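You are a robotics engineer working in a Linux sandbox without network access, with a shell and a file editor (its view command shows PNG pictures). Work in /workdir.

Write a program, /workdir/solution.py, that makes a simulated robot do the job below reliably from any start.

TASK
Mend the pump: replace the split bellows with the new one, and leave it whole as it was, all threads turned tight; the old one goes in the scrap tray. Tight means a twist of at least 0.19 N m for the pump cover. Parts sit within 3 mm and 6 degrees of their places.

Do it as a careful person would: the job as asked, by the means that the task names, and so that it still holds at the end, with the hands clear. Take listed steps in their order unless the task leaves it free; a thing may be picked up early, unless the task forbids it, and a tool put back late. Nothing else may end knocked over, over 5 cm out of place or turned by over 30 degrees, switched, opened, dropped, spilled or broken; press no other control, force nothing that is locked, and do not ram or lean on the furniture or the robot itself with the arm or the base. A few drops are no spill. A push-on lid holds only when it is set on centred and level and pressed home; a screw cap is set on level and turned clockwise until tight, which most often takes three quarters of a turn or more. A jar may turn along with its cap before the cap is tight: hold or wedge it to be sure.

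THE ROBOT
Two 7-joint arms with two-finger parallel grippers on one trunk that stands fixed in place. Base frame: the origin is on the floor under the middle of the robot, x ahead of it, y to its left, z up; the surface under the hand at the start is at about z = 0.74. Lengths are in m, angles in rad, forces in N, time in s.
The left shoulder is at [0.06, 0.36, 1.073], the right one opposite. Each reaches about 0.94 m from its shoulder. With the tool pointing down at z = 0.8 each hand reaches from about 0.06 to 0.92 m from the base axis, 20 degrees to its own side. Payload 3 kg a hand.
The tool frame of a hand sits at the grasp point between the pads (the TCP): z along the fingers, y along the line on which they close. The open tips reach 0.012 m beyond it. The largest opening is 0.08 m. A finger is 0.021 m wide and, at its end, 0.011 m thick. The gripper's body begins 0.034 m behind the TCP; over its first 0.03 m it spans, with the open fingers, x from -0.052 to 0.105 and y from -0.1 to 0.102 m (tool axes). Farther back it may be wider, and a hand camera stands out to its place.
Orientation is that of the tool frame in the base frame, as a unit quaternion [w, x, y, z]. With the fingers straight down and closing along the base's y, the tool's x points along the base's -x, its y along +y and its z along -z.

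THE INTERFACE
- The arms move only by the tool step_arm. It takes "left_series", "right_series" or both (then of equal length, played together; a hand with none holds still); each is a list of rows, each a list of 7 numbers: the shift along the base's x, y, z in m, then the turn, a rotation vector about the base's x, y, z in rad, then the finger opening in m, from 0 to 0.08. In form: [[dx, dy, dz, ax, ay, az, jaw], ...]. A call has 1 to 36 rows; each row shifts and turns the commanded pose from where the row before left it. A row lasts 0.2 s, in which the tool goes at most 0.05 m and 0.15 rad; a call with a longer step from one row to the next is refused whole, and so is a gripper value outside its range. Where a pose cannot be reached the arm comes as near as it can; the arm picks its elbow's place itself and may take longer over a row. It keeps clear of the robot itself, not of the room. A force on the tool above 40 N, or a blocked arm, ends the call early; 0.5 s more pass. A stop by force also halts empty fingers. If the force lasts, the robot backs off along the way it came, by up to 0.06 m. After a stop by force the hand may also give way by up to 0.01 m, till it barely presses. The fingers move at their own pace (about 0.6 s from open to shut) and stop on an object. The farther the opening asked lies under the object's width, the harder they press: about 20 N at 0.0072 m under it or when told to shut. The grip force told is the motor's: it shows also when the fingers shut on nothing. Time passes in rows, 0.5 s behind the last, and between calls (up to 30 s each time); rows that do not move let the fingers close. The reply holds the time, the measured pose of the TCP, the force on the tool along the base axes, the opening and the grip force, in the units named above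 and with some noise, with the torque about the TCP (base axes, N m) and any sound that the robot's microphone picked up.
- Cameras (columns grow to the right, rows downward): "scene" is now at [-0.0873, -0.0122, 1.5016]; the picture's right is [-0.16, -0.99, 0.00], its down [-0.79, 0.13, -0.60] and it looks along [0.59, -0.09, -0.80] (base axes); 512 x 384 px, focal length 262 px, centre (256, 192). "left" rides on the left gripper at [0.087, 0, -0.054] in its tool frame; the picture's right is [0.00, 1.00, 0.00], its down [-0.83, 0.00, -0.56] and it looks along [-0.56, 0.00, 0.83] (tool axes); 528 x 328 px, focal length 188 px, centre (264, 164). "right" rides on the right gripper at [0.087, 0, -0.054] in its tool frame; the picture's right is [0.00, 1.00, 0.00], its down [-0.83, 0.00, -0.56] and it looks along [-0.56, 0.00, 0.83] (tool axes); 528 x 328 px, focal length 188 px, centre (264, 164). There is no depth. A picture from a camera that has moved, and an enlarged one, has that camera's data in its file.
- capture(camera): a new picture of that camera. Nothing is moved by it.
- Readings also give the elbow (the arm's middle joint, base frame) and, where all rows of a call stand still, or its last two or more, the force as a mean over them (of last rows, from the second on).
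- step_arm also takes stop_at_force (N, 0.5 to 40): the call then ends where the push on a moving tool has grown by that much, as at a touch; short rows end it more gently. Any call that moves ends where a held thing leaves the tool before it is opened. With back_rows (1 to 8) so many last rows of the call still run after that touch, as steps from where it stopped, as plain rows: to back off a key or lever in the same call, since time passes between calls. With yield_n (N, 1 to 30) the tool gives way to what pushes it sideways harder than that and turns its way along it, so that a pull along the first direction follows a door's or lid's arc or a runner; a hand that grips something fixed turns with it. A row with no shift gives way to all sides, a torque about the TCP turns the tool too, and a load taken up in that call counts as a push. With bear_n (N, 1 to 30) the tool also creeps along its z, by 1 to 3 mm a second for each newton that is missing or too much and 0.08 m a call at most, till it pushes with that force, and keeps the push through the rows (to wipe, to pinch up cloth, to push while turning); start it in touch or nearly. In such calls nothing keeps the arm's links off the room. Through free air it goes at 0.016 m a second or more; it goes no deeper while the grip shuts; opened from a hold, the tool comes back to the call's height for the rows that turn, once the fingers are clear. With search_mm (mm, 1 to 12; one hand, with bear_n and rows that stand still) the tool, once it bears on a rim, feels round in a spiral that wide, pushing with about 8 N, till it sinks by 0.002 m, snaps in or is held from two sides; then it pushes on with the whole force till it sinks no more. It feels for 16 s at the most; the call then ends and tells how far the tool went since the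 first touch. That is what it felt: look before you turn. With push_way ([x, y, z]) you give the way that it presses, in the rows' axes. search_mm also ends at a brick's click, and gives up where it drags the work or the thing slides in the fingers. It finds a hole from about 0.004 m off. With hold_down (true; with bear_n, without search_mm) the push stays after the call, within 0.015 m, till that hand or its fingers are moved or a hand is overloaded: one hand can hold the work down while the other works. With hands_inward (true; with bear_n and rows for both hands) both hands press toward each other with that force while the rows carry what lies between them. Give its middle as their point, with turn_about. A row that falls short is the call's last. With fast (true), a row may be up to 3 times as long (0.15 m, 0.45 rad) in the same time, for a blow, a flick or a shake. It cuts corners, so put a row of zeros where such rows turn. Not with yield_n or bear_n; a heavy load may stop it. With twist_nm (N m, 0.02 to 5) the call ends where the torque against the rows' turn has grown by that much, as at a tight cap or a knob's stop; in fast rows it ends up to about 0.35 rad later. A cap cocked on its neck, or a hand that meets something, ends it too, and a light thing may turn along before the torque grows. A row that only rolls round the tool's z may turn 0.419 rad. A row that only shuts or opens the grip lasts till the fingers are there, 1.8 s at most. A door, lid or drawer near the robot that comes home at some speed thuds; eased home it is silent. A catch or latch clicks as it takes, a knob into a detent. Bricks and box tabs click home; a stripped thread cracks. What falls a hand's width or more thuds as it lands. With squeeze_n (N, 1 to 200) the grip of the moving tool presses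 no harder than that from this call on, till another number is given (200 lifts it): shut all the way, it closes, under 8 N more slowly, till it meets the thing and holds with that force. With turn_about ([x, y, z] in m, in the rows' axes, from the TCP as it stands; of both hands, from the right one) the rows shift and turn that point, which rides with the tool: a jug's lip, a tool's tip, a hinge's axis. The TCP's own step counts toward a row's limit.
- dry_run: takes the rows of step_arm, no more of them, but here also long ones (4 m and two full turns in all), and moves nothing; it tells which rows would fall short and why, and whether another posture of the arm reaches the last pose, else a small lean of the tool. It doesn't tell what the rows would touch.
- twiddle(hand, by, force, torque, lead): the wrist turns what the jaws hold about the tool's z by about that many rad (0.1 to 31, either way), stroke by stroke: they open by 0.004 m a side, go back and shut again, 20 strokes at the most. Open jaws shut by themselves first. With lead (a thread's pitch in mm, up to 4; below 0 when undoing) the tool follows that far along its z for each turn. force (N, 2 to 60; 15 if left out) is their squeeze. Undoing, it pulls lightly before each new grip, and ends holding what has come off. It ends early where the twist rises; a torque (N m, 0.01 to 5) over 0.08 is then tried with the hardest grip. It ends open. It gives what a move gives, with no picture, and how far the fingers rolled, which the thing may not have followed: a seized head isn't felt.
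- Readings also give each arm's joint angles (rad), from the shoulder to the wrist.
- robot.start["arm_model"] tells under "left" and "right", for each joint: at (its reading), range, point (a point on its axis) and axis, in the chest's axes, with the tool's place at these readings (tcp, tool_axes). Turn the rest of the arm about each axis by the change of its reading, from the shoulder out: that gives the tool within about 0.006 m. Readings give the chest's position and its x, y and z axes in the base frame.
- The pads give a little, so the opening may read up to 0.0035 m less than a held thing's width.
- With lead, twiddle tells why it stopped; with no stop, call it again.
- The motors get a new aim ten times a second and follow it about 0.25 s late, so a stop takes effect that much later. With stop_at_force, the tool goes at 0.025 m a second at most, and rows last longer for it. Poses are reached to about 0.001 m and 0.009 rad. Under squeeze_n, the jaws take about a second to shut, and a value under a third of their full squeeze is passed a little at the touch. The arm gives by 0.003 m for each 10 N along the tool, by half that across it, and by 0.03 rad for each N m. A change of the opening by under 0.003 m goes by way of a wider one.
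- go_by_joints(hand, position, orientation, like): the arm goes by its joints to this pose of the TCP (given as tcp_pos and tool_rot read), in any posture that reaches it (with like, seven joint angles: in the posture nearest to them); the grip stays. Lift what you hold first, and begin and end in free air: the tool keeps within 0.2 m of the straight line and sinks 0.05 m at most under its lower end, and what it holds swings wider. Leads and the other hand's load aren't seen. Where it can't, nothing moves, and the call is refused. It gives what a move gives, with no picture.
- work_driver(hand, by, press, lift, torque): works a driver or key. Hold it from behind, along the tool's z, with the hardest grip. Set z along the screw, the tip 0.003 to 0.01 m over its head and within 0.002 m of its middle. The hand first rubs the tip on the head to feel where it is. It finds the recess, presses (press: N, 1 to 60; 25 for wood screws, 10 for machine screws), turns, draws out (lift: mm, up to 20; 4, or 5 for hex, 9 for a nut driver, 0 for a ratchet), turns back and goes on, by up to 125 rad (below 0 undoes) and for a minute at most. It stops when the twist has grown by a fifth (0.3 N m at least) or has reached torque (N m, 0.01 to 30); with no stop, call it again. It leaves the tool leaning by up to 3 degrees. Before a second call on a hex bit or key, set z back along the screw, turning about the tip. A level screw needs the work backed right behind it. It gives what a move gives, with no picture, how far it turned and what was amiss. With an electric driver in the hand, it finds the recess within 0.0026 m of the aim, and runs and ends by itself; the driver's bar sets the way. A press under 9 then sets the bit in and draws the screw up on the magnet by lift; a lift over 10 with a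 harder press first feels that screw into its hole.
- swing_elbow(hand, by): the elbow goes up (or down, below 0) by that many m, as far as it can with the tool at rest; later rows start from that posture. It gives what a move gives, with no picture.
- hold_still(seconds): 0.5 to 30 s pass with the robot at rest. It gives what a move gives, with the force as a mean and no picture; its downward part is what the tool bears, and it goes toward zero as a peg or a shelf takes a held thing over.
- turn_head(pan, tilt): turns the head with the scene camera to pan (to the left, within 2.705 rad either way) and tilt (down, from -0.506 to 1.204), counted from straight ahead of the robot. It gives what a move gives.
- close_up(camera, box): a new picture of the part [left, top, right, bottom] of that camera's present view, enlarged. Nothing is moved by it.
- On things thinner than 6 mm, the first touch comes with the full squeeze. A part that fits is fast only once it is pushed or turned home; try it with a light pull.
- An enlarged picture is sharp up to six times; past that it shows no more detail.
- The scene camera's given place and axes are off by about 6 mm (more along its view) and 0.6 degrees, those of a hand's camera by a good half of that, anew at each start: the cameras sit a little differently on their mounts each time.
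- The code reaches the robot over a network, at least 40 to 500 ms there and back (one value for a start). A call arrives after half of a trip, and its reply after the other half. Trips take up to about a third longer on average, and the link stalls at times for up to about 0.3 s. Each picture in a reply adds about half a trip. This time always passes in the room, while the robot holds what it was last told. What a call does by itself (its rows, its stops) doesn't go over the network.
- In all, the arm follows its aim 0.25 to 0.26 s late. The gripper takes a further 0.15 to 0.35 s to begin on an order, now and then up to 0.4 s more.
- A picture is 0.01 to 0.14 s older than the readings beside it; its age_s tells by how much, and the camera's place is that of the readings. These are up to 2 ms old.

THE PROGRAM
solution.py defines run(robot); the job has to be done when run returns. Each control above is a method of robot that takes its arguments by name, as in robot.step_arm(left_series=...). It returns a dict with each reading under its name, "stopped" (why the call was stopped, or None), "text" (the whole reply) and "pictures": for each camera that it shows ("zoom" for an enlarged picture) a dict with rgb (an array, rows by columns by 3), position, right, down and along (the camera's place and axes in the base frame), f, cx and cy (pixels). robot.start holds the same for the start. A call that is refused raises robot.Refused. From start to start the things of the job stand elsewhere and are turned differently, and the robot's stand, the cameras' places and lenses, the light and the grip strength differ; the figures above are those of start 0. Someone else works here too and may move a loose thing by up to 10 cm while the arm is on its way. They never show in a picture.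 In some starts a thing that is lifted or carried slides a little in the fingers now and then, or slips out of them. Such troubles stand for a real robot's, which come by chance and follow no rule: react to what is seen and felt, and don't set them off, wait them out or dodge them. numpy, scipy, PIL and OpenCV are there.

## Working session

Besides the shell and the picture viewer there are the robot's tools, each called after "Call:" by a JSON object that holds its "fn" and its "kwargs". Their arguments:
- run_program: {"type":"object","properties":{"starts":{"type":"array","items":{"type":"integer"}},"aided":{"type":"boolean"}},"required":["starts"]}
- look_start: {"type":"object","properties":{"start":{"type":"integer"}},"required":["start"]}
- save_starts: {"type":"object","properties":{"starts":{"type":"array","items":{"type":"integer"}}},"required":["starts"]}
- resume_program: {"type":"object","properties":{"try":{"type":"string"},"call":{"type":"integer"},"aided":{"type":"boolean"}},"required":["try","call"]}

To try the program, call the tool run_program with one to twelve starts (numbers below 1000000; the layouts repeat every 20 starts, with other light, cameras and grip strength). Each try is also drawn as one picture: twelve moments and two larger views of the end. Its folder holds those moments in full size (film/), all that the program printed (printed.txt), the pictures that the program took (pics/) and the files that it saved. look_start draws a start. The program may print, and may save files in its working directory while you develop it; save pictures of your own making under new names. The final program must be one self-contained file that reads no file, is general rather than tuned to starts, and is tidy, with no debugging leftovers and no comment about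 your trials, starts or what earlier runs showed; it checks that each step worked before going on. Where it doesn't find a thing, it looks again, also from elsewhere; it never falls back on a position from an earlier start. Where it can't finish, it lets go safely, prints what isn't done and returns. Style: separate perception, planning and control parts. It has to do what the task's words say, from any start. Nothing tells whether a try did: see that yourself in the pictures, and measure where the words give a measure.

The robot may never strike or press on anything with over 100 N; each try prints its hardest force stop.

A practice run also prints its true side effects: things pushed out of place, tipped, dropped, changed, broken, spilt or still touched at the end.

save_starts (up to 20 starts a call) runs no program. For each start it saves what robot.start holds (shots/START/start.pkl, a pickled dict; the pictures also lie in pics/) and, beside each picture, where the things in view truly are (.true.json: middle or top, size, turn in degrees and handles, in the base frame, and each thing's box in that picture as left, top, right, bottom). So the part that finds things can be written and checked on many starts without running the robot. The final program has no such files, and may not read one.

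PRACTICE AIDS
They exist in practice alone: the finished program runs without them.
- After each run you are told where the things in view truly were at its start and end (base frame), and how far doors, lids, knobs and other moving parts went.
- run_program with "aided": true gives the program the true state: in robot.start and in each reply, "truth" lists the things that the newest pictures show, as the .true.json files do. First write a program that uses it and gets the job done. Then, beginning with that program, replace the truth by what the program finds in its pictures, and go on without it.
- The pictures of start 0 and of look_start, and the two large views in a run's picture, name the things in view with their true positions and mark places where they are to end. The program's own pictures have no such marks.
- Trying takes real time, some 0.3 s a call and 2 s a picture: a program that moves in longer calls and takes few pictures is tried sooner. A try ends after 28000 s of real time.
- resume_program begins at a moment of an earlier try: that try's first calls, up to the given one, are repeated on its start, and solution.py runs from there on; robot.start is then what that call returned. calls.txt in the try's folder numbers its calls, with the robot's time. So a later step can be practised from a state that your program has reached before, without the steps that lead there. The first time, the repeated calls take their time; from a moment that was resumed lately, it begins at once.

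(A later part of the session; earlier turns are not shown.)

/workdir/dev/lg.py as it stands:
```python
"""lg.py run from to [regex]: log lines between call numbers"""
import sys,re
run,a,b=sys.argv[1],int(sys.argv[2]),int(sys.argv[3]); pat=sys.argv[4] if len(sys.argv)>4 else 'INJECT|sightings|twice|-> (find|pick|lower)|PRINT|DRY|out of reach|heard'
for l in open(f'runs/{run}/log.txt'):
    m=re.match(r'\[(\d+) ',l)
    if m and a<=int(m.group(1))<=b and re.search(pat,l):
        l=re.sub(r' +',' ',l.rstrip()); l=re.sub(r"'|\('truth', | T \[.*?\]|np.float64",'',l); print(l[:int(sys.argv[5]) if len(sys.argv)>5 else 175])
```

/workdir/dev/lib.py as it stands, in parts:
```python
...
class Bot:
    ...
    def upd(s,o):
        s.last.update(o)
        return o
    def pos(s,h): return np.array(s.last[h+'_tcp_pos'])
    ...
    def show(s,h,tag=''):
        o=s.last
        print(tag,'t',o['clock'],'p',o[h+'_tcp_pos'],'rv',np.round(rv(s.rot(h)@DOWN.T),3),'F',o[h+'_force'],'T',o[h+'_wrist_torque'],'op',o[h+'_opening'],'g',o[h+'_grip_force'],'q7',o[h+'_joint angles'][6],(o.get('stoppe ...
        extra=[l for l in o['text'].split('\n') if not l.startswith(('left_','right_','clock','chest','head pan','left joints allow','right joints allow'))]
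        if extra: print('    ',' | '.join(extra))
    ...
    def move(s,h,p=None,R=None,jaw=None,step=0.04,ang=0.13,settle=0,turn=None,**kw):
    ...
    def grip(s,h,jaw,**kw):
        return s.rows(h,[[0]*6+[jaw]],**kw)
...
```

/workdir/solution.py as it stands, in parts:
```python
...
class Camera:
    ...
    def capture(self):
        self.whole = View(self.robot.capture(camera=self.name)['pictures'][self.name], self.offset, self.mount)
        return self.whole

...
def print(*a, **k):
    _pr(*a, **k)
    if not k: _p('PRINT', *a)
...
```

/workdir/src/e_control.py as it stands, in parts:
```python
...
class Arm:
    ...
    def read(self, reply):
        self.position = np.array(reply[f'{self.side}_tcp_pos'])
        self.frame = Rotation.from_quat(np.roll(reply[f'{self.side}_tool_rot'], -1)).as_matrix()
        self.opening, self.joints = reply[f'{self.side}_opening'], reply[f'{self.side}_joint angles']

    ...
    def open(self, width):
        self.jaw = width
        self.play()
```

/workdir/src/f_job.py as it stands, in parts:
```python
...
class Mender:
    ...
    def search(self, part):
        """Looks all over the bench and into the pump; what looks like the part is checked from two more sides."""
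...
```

```bash
cd /workdir && python3 dev/lg.py 024_start5 234 256 'measure|->|colour' 170 ; echo; python3 dev/lg.py 024_start6 352 428 'measure|->|step|colour|TROUB|DRY' 230
```

```text
[236 399] measure_held (0.7810 0.1026 0.8201 tilt 0.1) sup 0.70 slide [-0.2 -0.1 -0.3] 0.7s
[236 399] -> pick (op, 0.0302, hold, 0, grip, (0.0002 -0.0000 0.0458 tilt 179.9), rot, [0.0, 0.0, -0.01])
[238 404] measure_held (0.5300 -0.1207 0.8184 tilt 0.1) sup 0.60 slide [-0. -0.1 -0. ] 0.7s
[244 415] -> lower (gap 0.8, off, [0.2, 0.8], tilt 0, rot, [0.0, -0.0, -0.01])
[248 419] measure (0.5318 -0.1208 0.7558 tilt 0.3) sup 0.75 d [ 1.2 -0.3 0.6] 2.3s
[249 419] -> find ([0.5317, -0.1208, 0.7788], tilt 0, None)
[249 419] colour new bellows [0.384, 0.335, 0.28] housing (0.5304 -0.1216 0.7495 tilt 0.0)
[254 436] measure (0.5318 -0.1203 0.7550 tilt 0.1) sup 0.80 d [ 0.1 0.5 -0.8] 2.6s
[255 436] -> find ([0.5318, -0.1204, 0.778], tilt 0, None)
[255 436] colour new bellows [0.381, 0.337, 0.282] housing (0.5302 -0.1211 0.7495 tilt 0.0)

[354 592] measure (0.6091 -0.3587 0.7405 tilt 0.4) sup 0.65 d [-0.2 0.1 0.8] 0.5s
[358 598] measure_held (0.6076 -0.3567 0.8448 tilt 0.3) sup 0.68 slide [ 0.4 0.3 -0.3] 0.4s
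[358 598] -> pick (op, 0.0567, hold, 0, grip, (0.0000 0.0000 0.0271 tilt 179.9), rot, [-0.0, -0.0, -0.0])
[360 602] measure_held (0.5268 -0.0708 0.8449 tilt 0.3) sup 0.66 slide [ 0. 0.3 -0. ] 0.5s
[367 614] step [0.5278, -0.0678, 0.8356] F [-0.4, 0.5, -1.0] op 0.0567 stopped in row 9 (right hand): the force on the tool changed by as much as was asked; the commanded pose now lies on the rows line, as far along as the tool go
[367 614] -> lower (gap 2.6, off, [-0.9, 1.4], tilt 0, rot, [-0.0, -0.0, -0.0])
[371 618] measure (0.5277 -0.0673 0.8067 tilt 1.4) sup 0.73 d [ 0.1 0.3 -1.4] 0.6s
[372 618] -> find ([0.5279, -0.0676, 0.82], tilt 1, None)
[372 618] colour pump cover [0.378, 0.331, 0.291] housing (0.5287 -0.0694 0.7499 tilt 0.0)
[379 630] step [0.5278, -0.069, 0.834] F [-0.5, 0.3, 0.2] op 0.0554 stopped in row 2 (right hand): the force on the tool passed its limit at 40 N (the readings are from after the stop); the commanded pose is now the measured one
[381 633] -> stroke ((-0.04), stopped in row 2 (right hand): the force on the tool passed its limit at 40 N (the readings are from after the stop); the commanded pose is now the measured one)
[385 638] measure (0.5294 -0.0689 0.8059 tilt 0.0) sup 0.78 d [ 1.7 -1.6 0. ] 0.8s
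[386 638] -> find ([0.5294, -0.0689, 0.8191], tilt 0, None)
[386 638] colour pump cover [0.385, 0.331, 0.285] housing (0.5287 -0.0694 0.7499 tilt 0.0)
[386 638] -> tighten False
[394 653] -> stroke ((2.99), None)
[400 666] -> stroke ((2.99), None)
[406 678] -> stroke ((2.99), None)
[411 683] measure (0.5299 -0.0676 0.8059 tilt 0.0) sup 0.78 d [0.5 1.3 0. ] 0.9s
[412 683] -> find ([0.5299, -0.0676, 0.8191], tilt 0, None)
[412 683] colour pump cover [0.38, 0.329, 0.292] housing (0.5298 -0.0681 0.7499 tilt 0.0)
[412 683] -> unscrew True
[414 687] measure (0.5300 -0.0677 0.8059 tilt 0.0) sup 0.78 d [ 0.2 -0.1 0. ] 0.6s
[415 687] -> find ([0.53, -0.0677, 0.8191], tilt 0, None)
[415 687] colour pump cover [0.383, 0.328, 0.289] housing (0.5298 -0.0678 0.7499 tilt 0.0)
[417 690] measure (0.5299 -0.0677 0.8059 tilt 0.0) sup 0.74 d [-0.1 -0. 0. ] 0.6s
[419 693] measure (0.5298 -0.0677 0.8063 tilt 0.2) sup 0.68 d [-0.2 0. 0.4] 0.7s
[425 701] measure_held (0.5301 -0.0667 0.8476 tilt 0.5) sup 0.68 slide [ 0.4 0.2 -0.1] 0.4s
[425 701] -> pick (op, 0.0568, hold, 0, grip, (-0.0003 -0.0000 0.0280 tilt 179.3), rot, [0.0, 0.0, 0.0])
[427 705] measure_held (0.6080 -0.3592 0.8469 tilt 0.5) sup 0.66 slide [-0.1 0.2 0. ] 0.5s
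```

```bash
cd /workdir && sed -n '366,400p' runs/024_start6/calls.txt | cut -c1-200; python3 dev/lg.py 024_start6 419 440 'step' 230; cat dev/lib.py | head -60
```

```text
366 610.9 s step_arm
367 613.8 s step_arm
368 615.2 s step_arm
369 616.6 s step_arm
370 617.8 s step_arm
371 618.1 s close_up
372 619.1 s close_up
373 621.2 s step_arm
374 622.5 s step_arm
375 624.9 s step_arm
376 626.1 s step_arm
377 627.3 s step_arm
378 629.2 s step_arm
379 630.3 s step_arm
380 631.7 s step_arm
381 632.9 s step_arm
382 634.1 s step_arm
383 636.5 s step_arm
384 637.7 s step_arm
385 638.0 s close_up
386 639.3 s close_up
387 641.1 s step_arm
388 642.5 s step_arm
389 643.7 s step_arm
390 644.9 s step_arm
391 646.8 s step_arm
392 650.5 s step_arm
393 651.9 s step_arm
394 653.1 s step_arm
395 655.5 s step_arm
396 656.7 s step_arm
397 658.6 s step_arm
398 662.5 s step_arm
399 664.3 s step_arm
400 665.5 s step_arm
import numpy as np, cv2, time, json, pickle
from scipy.spatial.transform import Rotation as Rot
from PIL import Image

def q2R(q): return Rot.from_quat([q[1],q[2],q[3],q[0]]).as_matrix()
def R2q(R):
    q=Rot.from_matrix(R).as_quat(); return [q[3],q[0],q[1],q[2]]
DOWN=np.diag([-1.,1,-1])
def Rz(a): return Rot.from_rotvec([0,0,a]).as_matrix()
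def Ry(a): return Rot.from_rotvec([0,a,0]).as_matrix()
def Rx(a): return Rot.from_rotvec([a,0,0]).as_matrix()
def rv(R): return Rot.from_matrix(R).as_rotvec()
def proj(p,P):
    d=np.asarray(P,float)-p['position']
    z=d@p['along']
    return np.stack([p['cx']+p['f']*(d@p['right'])/z, p['cy']+p['f']*(d@p['down'])/z],-1)

class Bot:
    def __init__(s,robot):
        s.r=robot; s.last=dict(robot.start); s.jaw={h:min(0.08,robot.start[h+'_opening']) for h in('left','right')}
        s.cp={};s.cR={}
        for h in s.jaw: s.sync(h)
    def sync(s,h): s.cp[h]=s.pos(h); s.cR[h]=s.rot(h)
    def upd(s,o):
        s.last.update(o)
        return o
    def pos(s,h): return np.array(s.last[h+'_tcp_pos'])
    def rot(s,h): return q2R(s.last[h+'_tool_rot'])
    def show(s,h,tag=''):
        o=s.last
        print(tag,'t',o['clock'],'p',o[h+'_tcp_pos'],'rv',np.round(rv(s.rot(h)@DOWN.T),3),'F',o[h+'_force'],'T',o[h+'_wrist_torque'],'op',o[h+'_opening'],'g',o[h+'_grip_force'],'q7',o[h+'_joint angles'][6],(o.get('stopped') or '')[:20])
        extra=[l for l in o['text'].split('\n') if not l.startswith(('left_','right_','clock','chest','head pan','left joints allow','right joints allow'))]
        if extra: print('    ',' | '.join(extra))
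    def rows(s,h,rows,**kw):
        s.jaw[h]=rows[-1][6]
        o=s.upd(s.r.step_arm(**{h+'_series':[[float(x) for x in r] for r in rows]},**kw))
        for r in rows:
            s.cp[h]=s.cp[h]+r[:3]; s.cR[h]=Rot.from_rotvec(r[3:6]).as_matrix()@s.cR[h]
        if o['stopped'] and "on the row's line" in o['text'] and abs(rows[0][2])>0 and not any(rows[0][3:6]) and abs(rows[0][0])+abs(rows[0][1])<1e-9: s.cp[h][2]=s.pos(h)[2]
        elif o['stopped'] or 'out of reach' in o['text'] or 'bear_n' in kw or 'yield_n' in kw: s.sync(h)
        return o
    def move(s,h,p=None,R=None,jaw=None,step=0.04,ang=0.13,settle=0,turn=None,**kw):
        d=np.zeros(3) if p is None else np.asarray(p)-s.cp[h]
        w=np.zeros(3) if R is None else rv(R@s.cR[h].T)
        if turn is not None: w=np.array([0,0,turn])
        j=s.jaw[h] if jaw is None else jaw
        n=max(1,int(np.ceil(max(np.linalg.norm(d)/step,np.linalg.norm(w)/ang))))
        rows=[list(d/n)+list(w/n)+[j]]*n+[[0]*6+[j]]*settle
        while rows:
            o=s.rows(h,rows[:36],**kw); rows=rows[36:]
            if o['stopped']: break
        return o
    def fine(s,h,p,R=None,tol=0.0005,n=5):
        s.move(h,p,R)
        for i in range(n):
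            e=np.asarray(p)-s.pos(h)
            if np.abs(e[:2]).max()<tol and abs(e[2])<2*tol: break
            s.move(h,s.cp[h]+0.7*e)
    def grip(s,h,jaw,**kw):
        return s.rows(h,[[0]*6+[jaw]],**kw)
```

```bash
cd /workdir && cat > dev/e10.py <<'E'
def lift_test(b,h):
    z=b.pos(h)[2]
    o=b.upd(b.r.hold_still(seconds=1)); b.show(h,'rest')
    for i in range(3):
        b.move(h,b.cp[h]+[0,0,0.002],settle=4); b.show(h,'up')
    b.move(h,b.cp[h]-[0,0,0.006],step=0.002,settle=2); b.show(h,'down')
def run(robot):
    b=Bot(robot); h='right'; b.jaw[h]=0.0; b.show(h,'start')
    lift_test(b,h)
    for i in range(3):
        b.move(h,turn=0.2,settle=0); b.show(h,'ccw')
    for i in range(4):
        b.move(h,b.cp[h]-[0,0,0.004*0.15/6.28],turn=-0.15,settle=0); b.show(h,'cw')
    lift_test(b,h)
    for i in range(4):
        b.move(h,b.cp[h]+[0,0,0.004*0.2/6.28],turn=0.2,settle=0); b.show(h,'ccw')
    lift_test(b,h)
E
cat dev/lib.py dev/e10.py > solution.py
```

```text
(no output)
```

Call:
{"fn": "resume_program", "kwargs": {"try": "024_start6", "call": 391}}

```text
start 6: the program ran to its end; ended at 688 s after 26 calls; force stops 0; side effects: pump cover is still touched; picture: runs/025_start6/film.png
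truly, at the start (base frame, m): new bellows middle [0.68, 0.187, 0.763], turned 58.0 degrees; pump button middle [0.53, -0.07, 0.818], turned -90.0 degrees; pump cover middle [0.53, -0.07, 0.814], turned -90.0 degrees; scrap tray top [0.462, 0.201, 0.744], turned -102.0 degrees; scrap tray middle [0.462, 0.201, 0.755], turned -102.0 degrees; pump lid housing middle [0.52, -0.07, 0.779], turned -90.0 degrees; leaflet middle [0.894, 0.025, 0.873], turned -86.0 degrees
truly, at the end (base frame, m): new bellows middle [0.531, -0.07, 0.778], turned 58.0 degrees; pump button middle [0.531, -0.069, 0.818], turned -84.0 degrees; pump cover middle [0.531, -0.07, 0.818], turned -60.0 degrees; split bellows middle [0.462, 0.202, 0.767], turned -90.0 degrees; scrap tray top [0.462, 0.201, 0.744], turned -102.0 degrees; pump lid housing middle [0.521, -0.07, 0.779], turned -89.0 degrees; scrap tray middle [0.462, 0.201, 0.755], turned -102.0 degrees; leaflet middle [0.894, 0.025, 0.873], turned -86.0 degrees
truly, parts that move: cream spares box left inner wall turns from 90 (shut) to 0 (open) degrees: 0 at the start, 0 to 0 on the way, 0 at the end; cream spares box left wall top turns from 90 (shut) to 0 (open) degrees: 0 at the start, 0 to 0 on the way, 0 at the end; cream spares box left front ear turns from 90 (shut) to 0 (open) degrees: -0 at the start, -0 to -0 on the way, -0 at the end; cream spares box left outer wall turns from 90 (shut) to 0 (open) degrees: -0 at the start, -0 to -0 on the way, -0 at the end; cream spares box left back ear turns from 90 (shut) to 0 (open) degrees: 0 at the start, 0 to 0 on the way, 0 at the end
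8, 0.4, 0.6] T [-0.04, -0.18, 0.03] op 0.0558 g 36.3 q7 1.482 
cw t 660.4 p [0.5309, -0.0669, 0.8357] rv [-0.005 -0.012 -1.862] F [0.5, -0.9, 1.0] T [-0.02, -0.14, 0.0] op 0.0558 g 36.9 q7 1.628 
cw t 661.6 p [0.5302, -0.0668, 0.8356] rv [-2.000e-03 -1.000e-02 -2.014e+00] F [-1.2, -1.1, 0.5] T [-0.17, -0.03, -0.01] op 0.0558 g 36.8 q7 1.778 
cw t 662.9 p [0.5302, -0.0672, 0.8353] rv [-0.005 -0.01  -2.162] F [0.1, -0.7, 0.6] T [-0.11, -0.05, 0.02] op 0.0558 g 36.5 q7 1.929 
cw t 664.1 p [0.5305, -0.0675, 0.8354] rv [-0.    -0.008 -2.312] F [0.0, -0.4, -2.4] T [-0.04, -0.07, -0.02] op 0.0558 g 36.8 q7 2.068 
rest t 665.9 p [0.5305, -0.0675, 0.8355] rv [-0.    -0.008 -2.31 ] F [1.0, -0.7, -1.5] T [-0.06, -0.04, -0.02] op 0.0558 g 36.7 q7 2.066 
up t 667.7 p [0.5309, -0.0677, 0.8374] rv [ 0.003 -0.005 -2.31 ] F [-0.2, 0.3, -2.7] T [0.03, -0.05, 0.02] op 0.0558 g 37.3 q7 2.066 
up t 669.5 p [0.5302, -0.0673, 0.8391] rv [-0.005 -0.013 -2.31 ] F [2.3, -2.3, -3.9] T [-0.19, -0.15, 0.02] op 0.0558 g 36.7 q7 2.07 
up t 671.3 p [0.5307, -0.0675, 0.8401] rv [-0.005 -0.008 -2.31 ] F [0.5, -1.0, -2.6] T [-0.06, -0.1, 0.0] op 0.0558 g 37.0 q7 2.068 
down t 673.3 p [0.5305, -0.0671, 0.8357] rv [-0.005 -0.01  -2.31 ] F [1.1, -3.2, -0.4] T [-0.15, -0.03, 0.05] op 0.0558 g 37.0 q7 2.07 
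ccw t 674.5 p [0.53, -0.0666, 0.8356] rv [-0.01  -0.015 -2.115] F [1.7, -2.4, -2.3] T [-0.08, -0.12, -0.04] op 0.0558 g 37.2 q7 1.883 
ccw t 675.9 p [0.5297, -0.0665, 0.8357] rv [-0.002 -0.012 -1.916] F [0.3, -0.3, -1.5] T [0.02, -0.04, 0.01] op 0.0558 g 37.3 q7 1.681 
ccw t 677.0 p [0.5309, -0.0673, 0.8354] rv [-0.    -0.011 -1.715] F [0.3, 0.1, -1.2] T [-0.03, -0.11, 0.01] op 0.0558 g 36.8 q7 1.48 
ccw t 678.3 p [0.5305, -0.0668, 0.8356] rv [ 0.    -0.011 -1.511] F [1.0, 0.2, -0.8] T [-0.01, -0.1, 0.03] op 0.0558 g 36.6 q7 1.276 
rest t 680.0 p [0.5306, -0.0665, 0.8356] rv [ 0.    -0.011 -1.513] F [-0.7, 0.4, -0.9] T [-0.01, -0.13, 0.0] op 0.0558 g 36.7 q7 1.278 
up t 681.8 p [0.5305, -0.0669, 0.837] rv [-0.002 -0.009 -1.514] F [-0.3, 0.2, -2.6] T [-0.02, 0.01, -0.01] op 0.0558 g 37.2 q7 1.278 
up t 683.6 p [0.5303, -0.0668, 0.8391] rv [-0.002 -0.009 -1.514] F [-0.5, -0.6, -2.9] T [0.02, 0.01, 0.02] op 0.0558 g 37.2 q7 1.278 
up t 685.4 p [0.5306, -0.067, 0.8413] rv [-0.002 -0.009 -1.514] F [0.4, -0.7, -2.5] T [0.01, -0.02, 0.03] op 0.0558 g 36.5 q7 1.278 
down t 687.4 p [0.5304, -0.0669, 0.8357] rv [-0.002 -0.009 -1.514] F [-0.2, 0.4, -1.5] T [0.04, -0.05, 0.01] op 0.0558 g 37.3 q7 1.278
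```

```bash
cd /workdir && head -9 runs/025_start6/printed.txt; cat > dev/e11.py <<'E'
def lift_test(b,h):
    o=b.upd(b.r.hold_still(seconds=1)); b.show(h,'rest')
    b.move(h,b.cp[h]+[0,0,0.006],settle=4); b.show(h,'up')
    b.move(h,b.cp[h]-[0,0,0.006],step=0.002,settle=2); b.show(h,'down')
def run(robot):
    b=Bot(robot); h='right'; b.jaw[h]=0.0; b.show(h,'start')
    lift_test(b,h)
    for i in range(3):
        b.move(h,turn=0.4,settle=0); b.show(h,'ccw')
    lift_test(b,h)
E
cat dev/lib.py dev/e11.py > solution.py; python3 dev/lg.py 024_start0 375 405 '.' 130 | grep -vE "colour|measure"; sed -n '392,402p' runs/024_start0/calls.txt
```

```text
start t 646.5 p [0.5295, -0.0682, 0.8353] rv [-0.    -0.01  -2.316] F [0.7, -0.3, -1.2] T [-0.05, 0.01, -0.01] op 0.0558 g 37.0 q7 2.075 
rest t 648.2 p [0.5295, -0.0682, 0.8353] rv [-0.    -0.01  -2.318] F [-0.3, 0.4, -0.4] T [-0.11, 0.01, 0.0] op 0.0558 g 36.7 q7 2.077 
up t 650.0 p [0.53, -0.0675, 0.8367] rv [-0.    -0.013 -2.316] F [0.6, -2.4, -0.9] T [-0.09, -0.1, 0.02] op 0.0558 g 37.0 q7 2.077 
up t 651.8 p [0.53, -0.0677, 0.8385] rv [-0.    -0.01  -2.316] F [0.9, -0.8, -2.2] T [-0.05, -0.03, 0.03] op 0.0558 g 36.5 q7 2.075 
up t 653.6 p [0.5304, -0.0671, 0.8407] rv [ 0.003 -0.013 -2.316] F [0.8, -0.6, -2.3] T [-0.1, -0.11, -0.01] op 0.0558 g 36.6 q7 2.077 
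down t 655.6 p [0.5305, -0.0672, 0.835] rv [-0.008 -0.013 -2.307] F [0.3, -0.1, 0.0] T [-0.07, -0.09, 0.03] op 0.0558 g 36.7 q7 2.068 
ccw t 656.8 p [0.5305, -0.0669, 0.8353] rv [-0.   -0.01 -2.11] F [0.4, 0.9, 0.5] T [-0.14, -0.03, 0.05] op 0.0558 g 37.3 q7 1.874 
ccw t 658.0 p [0.5305, -0.0665, 0.8355] rv [-0.    -0.014 -1.919] F [-0.1, 0.0, -0.9] T [-0.1, -0.01, 0.03] op 0.0558 g 36.7 q7 1.684 
ccw t 659.2 p [0.5306, -0.0667, 0.8358] rv [-0.002 -0.009 -1.718] F [0.8, 0.4, 0.6] T [-0.04, -0.18, 0.03] op 0.0558 g 36.3 q7 1.482 
[375 560] arm moved on [-0.4 -0.2 0.1]
[375 560] -> find ([0.5603, -0.5204, 0.7533], tilt 0, None)
[375 560] PICK pump cover right
[377 563] arm moved on [-0.4 -0.5 -0.4]
[385 573] -> pick (op, 0.0572, hold, 0, grip, (-0.0001 -0.0000 0.0278 tilt 180.0), rot, [0.0, 0.0, -0.0])
[387 577] LOWER right
[395 588] step [0.4795, -0.221, 0.834] F [0.6, 0.2, -0.5] op 0.0572 stopped in row 3 (right hand): the force on the tool changed b
[395 588] -> lower (gap 0.4, off, [0.3, 0.5], tilt 0, rot, [0.0, 0.0, -0.0])
[397 591] FIND pump cover right
[400 592] -> find ([0.4796, -0.2215, 0.8192], tilt 0, None)
[400 592] TIGHTEN right
[403 599] STROKE right
392 583.5 s step_arm
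393 586.0 s step_arm
394 587.1 s step_arm
395 588.5 s step_arm
396 589.8 s step_arm
397 591.1 s step_arm
398 592.2 s step_arm
399 592.4 s close_up
400 593.6 s close_up
401 595.0 s step_arm
402 596.4 s step_arm
```

```bash
cd /workdir && cat > dev/e11.py <<'E'
def tr(b):
    o=b.r.capture(camera='right')
    print('     ',[(t['name'][5:10],t.get('centre'),t.get('turn',t.get('yaw')),t.get('tilt')) for t in o['truth'] if t['name'] in('pump cover','pump lid housing','pump button')])
def lift_test(b,h):
    b.move(h,b.cp[h]+[0,0,0.006],settle=4); b.show(h,'up'); tr(b)
    b.move(h,b.cp[h]-[0,0,0.006],step=0.002,settle=2); b.show(h,'down')
def run(robot):
    b=Bot(robot); h='right'; b.show(h,'start'); tr(b)
    print([t for t in b.r.capture(camera='right')['truth'] if t['name']=='pump cover'])
    b.grip(h,0.0,squeeze_n=40); b.show(h,'closed'); tr(b)
    for i in range(2):
        b.move(h,b.cp[h]-[0,0,0.004*0.1/6.28],turn=-0.1,settle=0); b.show(h,'cw'); tr(b)
    for i in range(2):
        b.move(h,turn=0.4,settle=0); b.show(h,'ccw'); tr(b)
    lift_test(b,h)
E
cat dev/lib.py dev/e11.py > solution.py
```

```text
(no output)
```

Call:
{"fn": "resume_program", "kwargs": {"try": "024_start6", "call": 377, "aided": true}}

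```text
start 6: the program ran to its end; ended at 633 s after 15 calls; force stops 0; side effects: pump cover is still touched; picture: runs/026_start6/film.png
truly, at the start (base frame, m): new bellows middle [0.68, 0.187, 0.763], turned 58.0 degrees; pump button middle [0.53, -0.07, 0.818], turned -90.0 degrees; pump cover middle [0.53, -0.07, 0.814], turned -90.0 degrees; scrap tray top [0.462, 0.201, 0.744], turned -102.0 degrees; scrap tray middle [0.462, 0.201, 0.755], turned -102.0 degrees; pump lid housing middle [0.52, -0.07, 0.779], turned -90.0 degrees; leaflet middle [0.894, 0.025, 0.873], turned -86.0 degrees
truly, at the end (base frame, m): new bellows middle [0.531, -0.069, 0.778], turned 57.0 degrees; pump button middle [0.532, -0.067, 0.818], turned -83.0 degrees; pump cover middle [0.531, -0.067, 0.821], turned 103.0 degrees; split bellows middle [0.462, 0.202, 0.767], turned -90.0 degrees; scrap tray top [0.462, 0.201, 0.744], turned -102.0 degrees; pump lid housing middle [0.521, -0.068, 0.779], turned -90.0 degrees; scrap tray middle [0.462, 0.201, 0.755], turned -102.0 degrees; leaflet middle [0.894, 0.025, 0.873], turned -86.0 degrees
truly, parts that move: cream spares box left inner wall turns from 90 (shut) to 0 (open) degrees: 0 at the start, 0 to 0 on the way, 0 at the end; cream spares box left wall top turns from 90 (shut) to 0 (open) degrees: 0 at the start, 0 to 0 on the way, 0 at the end; cream spares box left front ear turns from 90 (shut) to 0 (open) degrees: -0 at the start, -0 to -0 on the way, -0 at the end; cream spares box left outer wall turns from 90 (shut) to 0 (open) degrees: -0 at the start, -0 to -0 on the way, -0 at the end; cream spares box left back ear turns from 90 (shut) to 0 (open) degrees: 0 at the start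, 0 to 0 on the way, 0 at the end
start t 619.1 p [0.5276, -0.0683, 0.839] rv [-0.006  0.006  2.993] F [0.0, -0.4, 0.8] T [0.03, -0.03, -0.05] op 0.0789 g 0.1 q7 -2.234 
      [('butto', [0.531, -0.068, 0.818], -84.0, 0), ('cover', [0.531, -0.068, 0.819], 66.0, 0), ('lid h', [0.521, -0.069, 0.779], -89.0, 0)]
[{'name': 'pump cover', 'centre': [0.531, -0.068, 0.819], 'size': [0.12, 0.12, 0.026], 'yaw': 66.0, 'tilt': 0, 'foot_top_z': [0.806, 0.833]}]
closed t 621.8 p [0.5276, -0.0683, 0.839] rv [-0.006  0.006  2.993] F [0.3, -0.3, 0.0] T [0.01, 0.01, 0.0] op 0.0556 g 37.1 q7 -2.234 
      [('butto', [0.531, -0.068, 0.818], -84.0, 0), ('cover', [0.531, -0.069, 0.819], 66.0, 0), ('lid h', [0.521, -0.069, 0.779], -90.0, 0)]
cw t 623.2 p [0.5276, -0.0682, 0.839] rv [-0.006  0.006  2.903] F [-0.2, -0.1, 0.3] T [0.0, 0.02, -0.04] op 0.0556 g 37.4 q7 -2.15 
      [('butto', [0.531, -0.068, 0.818], -84.0, 0), ('cover', [0.531, -0.069, 0.819], 60.0, 0), ('lid h', [0.521, -0.069, 0.779], -90.0, 0)]
cw t 624.7 p [0.5278, -0.068, 0.8389] rv [-0.006  0.006  2.802] F [-1.0, 0.1, 2.6] T [0.03, 0.06, -0.02] op 0.0556 g 36.9 q7 -2.058 
      [('butto', [0.531, -0.068, 0.818], -84.0, 0), ('cover', [0.531, -0.069, 0.819], 55.0, 0), ('lid h', [0.521, -0.069, 0.779], -90.0, 0)]
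ccw t 626.7 p [0.5273, -0.0683, 0.8372] rv [-0.006 -0.009 -3.09 ] F [-1.5, -2.2, -0.5] T [-0.01, 0.03, -0.05] op 0.0559 g 35.8 q7 -2.41 
      [('butto', [0.532, -0.068, 0.818], -84.0, 0), ('cover', [0.531, -0.068, 0.82], 80.0, 0), ('lid h', [0.521, -0.069, 0.779], -89.0, 0)]
ccw t 628.7 p [0.5276, -0.0694, 0.8379] rv [-0.    -0.008 -2.686] F [-2.7, -2.3, -0.1] T [-0.03, 0.05, 0.01] op 0.0559 g 36.3 q7 -2.768 
      [('butto', [0.532, -0.068, 0.818], -84.0, 0), ('cover', [0.531, -0.068, 0.82], 103.0, 0), ('lid h', [0.521, -0.069, 0.779], -89.0, 0)]
up t 630.9 p [0.5283, -0.0681, 0.8447] rv [ 0.006 -0.006 -2.686] F [0.7, 0.6, -0.2] T [0.02, 0.01, -0.02] op 0.0559 g 36.0 q7 -2.775 
      [('butto', [0.532, -0.067, 0.818], -83.0, 0), ('cover', [0.532, -0.066, 0.826], 103.0, 0), ('lid h', [0.521, -0.068, 0.779], -90.0, 0)]
down t 633.3 p [0.5276, -0.0683, 0.8395] rv [ 0.006 -0.006 -2.686] F [1.0, 0.0, -0.5] T [0.01, 0.0, 0.03] op 0.0559 g 35.6 q7 -2.768
```

```bash
cd /workdir && cat > dev/rel.py <<'E'
import re,sys,glob,numpy as np,collections
T=collections.defaultdict(list)
for d in sorted(sum((glob.glob('runs/'+p+'*') for p in sys.argv[1:]),[])):
    L=open(d+'/log.txt').read().split('\n'); step=None; low=None
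    for l in L:
        m=re.search(r'\] (TAKE_OFF|PUT_IN|SCRAP)(.*) (left|right)$',l)
        if m: step=m.group(1)[0]+m.group(2)
        m=re.search(r'LOWER (left|right)',l)
        if m: side=m.group(1)[0]
        m=re.search(r"-> lower \('gap (\S+)', 'off', \[(.*?), (.*?)\]",l)
        if m: low=[float(x) for x in m.groups()]
        m=re.search(r' measure .*sup (\S+) d \[(.*?)\]',l)
        if m and low: T[step].append((side,low,np.array(m.group(2).split(),float))); low=None
for k,v in T.items():
    print(k.ljust(18),' '.join('%s%.1f(%.1f,%.1f)'%(s,l[0],d[0],d[1]) for s,l,d in v))
E
python3 dev/rel.py 021 023 024; grep -E "measure_held|-> pick|-> lower" runs/024_start0/log.txt | cut -c1-140 | head -12
```

```text
T pump cover       r0.3(0.4,0.4) r0.9(-0.2,0.1) r0.6(0.3,-0.2) r0.4(0.9,0.2) r-0.1(-0.0,-0.3) r0.3(0.4,0.2) r0.1(-0.0,0.7) r0.7(-0.2,0.0)
T pump button      r0.0(-0.6,0.5) r1.0(-0.3,-0.2) r0.6(0.4,-0.2) r0.4(0.1,0.1) r0.1(0.0,0.3) r0.7(-0.1,-0.2) r1.2(-0.3,0.8) r0.8(-0.3,0.1)
T valve spring     r-0.4(0.2,0.4) r0.6(-0.4,-0.3) r0.1(0.1,-0.2) r0.1(-0.6,0.5) r0.1(-0.4,0.5) r-0.0(-0.1,0.4) r-0.0(-0.3,0.5) r0.2(-0.7,-0.4)
T vent valve       r0.2(-0.1,0.5) r0.0(0.3,0.2) r0.3(0.0,-0.0) r0.3(0.1,-0.6) r0.3(-0.4,0.1) r0.0(-1.2,-0.1) r0.3(0.1,-0.4) r0.2(-0.5,0.7) r0.6(-0.4,-0.1)
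T pressure plate   r0.2(0.2,0.5) r0.8(-0.2,-0.3) r0.5(0.1,-0.5) r0.3(-0.0,0.9) r-0.0(-0.1,0.1) r0.5(-0.0,0.3) r0.2(-0.2,0.6) r0.2(-0.1,0.3)
S                  r0.3(0.4,0.6) r0.8(0.3,-0.3) r0.4(0.0,-0.7) r0.5(0.2,0.1) r0.3(-0.2,0.1) r0.4(0.2,-0.0) r0.6(-0.6,0.2) r0.8(-1.6,0.1)
P new bellows      r0.2(0.4,0.6) l0.5(0.2,-0.5) r0.3(0.0,-0.2) r0.5(-0.1,-0.0) l-0.6(1.2,-0.3) l0.8(1.2,-0.3) l0.6(0.1,0.4) r0.8(-0.3,0.3)
P pressure plate   r0.2(2.9,1.7) r-0.2(0.2,0.3) r0.8(-0.0,-0.2) r0.8(-0.3,-0.6) r0.3(-0.2,-0.1) r0.6(0.2,0.2) r0.9(-0.2,-1.0)
P valve spring     r-0.5(0.8,0.5) r0.4(0.6,0.3) r0.1(-0.7,-0.1) r0.0(-1.7,0.4) r0.2(0.4,0.2) r0.2(-0.6,0.7)
P pump button      r0.0(0.5,-0.3) r0.6(-0.5,-1.0) r0.5(-1.6,-0.6) r11.5(-9.3,0.5) r0.5(-1.3,0.5) r0.6(-0.4,0.2)
P pump cover       r0.1(0.7,0.8) r0.6(0.0,-0.1) r0.4(0.0,-0.6) r0.4(-0.4,-0.2) r2.6(0.1,0.3) r0.4(-0.5,0.0)
P vent valve       r0.7(-1.3,-0.2) r0.5(-0.3,-0.4) r0.2(-0.0,-0.7) r0.5(-0.3,0.6) r0.6(-0.3,0.3)
T new bellows      r0.4(-0.0,-0.5) r0.4(-0.8,-0.1)
[62 91]    measure_held (0.4795 -0.2218 0.8461 tilt 0.2) sup 0.65 slide [ 0.4 -0.2  0.8] 0.4s
[62 91]    -> pick ('op', 0.0569, 'hold', 0, 'grip', '(0.0001 0.0000 0.0283 tilt 179.9)', 'rot', [-0.0, 0.0, -0.01])
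[64 95]    measure_held (0.5589 -0.5200 0.8453 tilt 0.2) sup 0.67 slide [-0.  -0.2  0. ] 0.4s
[70 106]    -> lower ('gap 0.6', 'off', [0.1, 0.4], 'tilt 0', 'rot', [-0.0, 0.0, -0.0])
[88 133]    measure_held (0.4777 -0.2227 0.8381 tilt 0.2) sup 0.78 slide [ 0.  -0.3  0.6] 0.5s
[88 133]    -> pick ('op', 0.0437, 'hold', 0, 'grip', '(-0.0003 0.0000 0.0173 tilt 180.0)', 'rot', [-0.0, 0.0, -0.01])
[90 136]    measure_held (0.5792 -0.4017 0.8373 tilt 0.2) sup 0.79 slide [-0.  -0.3  0. ] 0.5s
[95 146]    -> lower ('gap 0.6', 'off', [-1.0, -0.1], 'tilt 0', 'rot', [-0.0, 0.0, -0.0])
[111 171]    measure_held (0.4777 -0.2216 0.8357 tilt 0.1) sup 0.66 slide [ 0.2 -0.2  0.1] 0.7s
[111 171]    -> pick ('op', 0.013, 'hold', 0, 'grip', '(-0.0003 0.0000 0.0165 tilt 179.9)', 'rot', [-0.0, 0.0, 0.26])
[113 174]    measure_held (0.4180 -0.4320 0.8364 tilt 0.1) sup 0.57 slide [ 0.  -0.3  0. ] 0.7s
[121 188]    -> lower ('gap 0.1', 'off', [0.1, 0.2], 'tilt 0', 'rot', [0.0, 0.0, -0.0])
```

```bash
cd /workdir && grep -h "torque grew" runs/02[1-4]*/log.txt runs/019*/log.txt | grep step | cut -c1-135
```

```text
[418 617]    step [0.4801, -0.1186, 0.8291] F [-0.7, -0.4, 0.3] T [0.02, -0.03, 0.0] op 0.0569 stopped in row 19 (right hand): the torq
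[398 769]    step [0.581, -0.0208, 0.8284] F [0.5, 0.2, -0.6] T [0.1, 0.04, -0.02] op 0.0572 stopped in row 18 (right hand): the torque
[423 641]    step [0.4789, -0.2214, 0.829] F [-0.3, 1.8, 1.5] T [0.0, -0.05, -0.06] op 0.0571 stopped in row 18 (right hand): the torqu
[372 573]    step [0.4302, -0.0687, 0.8297] F [-1.1, -0.1, 0.6] T [0.04, 0.02, -0.11] op 0.0565 stopped in row 19 (right hand): the tor
[358 533]    step [0.4802, -0.1693, 0.828] F [0.0, -0.8, 0.1] T [0.01, 0.0, 0.07] op 0.0567 stopped in row 18 (right hand): the torque 
[352 528]    step [0.6288, -0.069, 0.8289] F [-0.4, 1.8, 0.2] T [-0.02, -0.05, -0.03] op 0.0567 stopped in row 19 (right hand): the tor
[340 482]    step [0.4312, -0.0697, 0.8285] F [0.0, 0.1, 0.5] T [0.05, 0.0, -0.09] op 0.0565 stopped in row 19 (right hand): the torque
[348 609]    step [0.6302, -0.0212, 0.8295] F [-0.2, 0.6, -0.3] T [0.01, -0.01, 0.0] op 0.0568 stopped in row 18 (right hand): the torq
[336 490]    step [0.5306, -0.1201, 0.8281] F [0.8, 0.2, -0.2] T [-0.04, -0.03, -0.02] op 0.0572 stopped in row 18 (right hand): the to
[321 533]    step [0.6301, -0.2201, 0.828] F [-0.6, 1.8, 0.8] T [-0.01, -0.02, -0.01] op 0.0567 stopped in row 19 (right hand): the tor
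[356 597]    step [0.5304, -0.0713, 0.8285] F [0.7, 1.9, 0.2] T [0.01, -0.01, -0.07] op 0.0567 stopped in row 18 (right hand): the torq
[421 698]    step [0.531, -0.1201, 0.8311] F [-0.9, 1.4, 0.9] T [0.03, 0.03, -0.1] op 0.0569 stopped in row 19 (right hand): the torque
[379 654]    step [0.5288, -0.0696, 0.8289] F [-0.2, 0.2, 0.0] T [0.06, -0.03, -0.02] op 0.0564 stopped in row 18 (right hand): the tor
[368 552]    step [0.4793, -0.1701, 0.829] F [-0.5, 1.2, 0.8] T [0.07, -0.02, -0.04] op 0.0564 stopped in row 18 (right hand): the torq
[336 594]    step [0.5292, -0.0202, 0.8295] F [0.9, -0.4, -0.1] T [0.03, 0.04, 0.01] op 0.0569 stopped in row 18 (right hand): the torq
```

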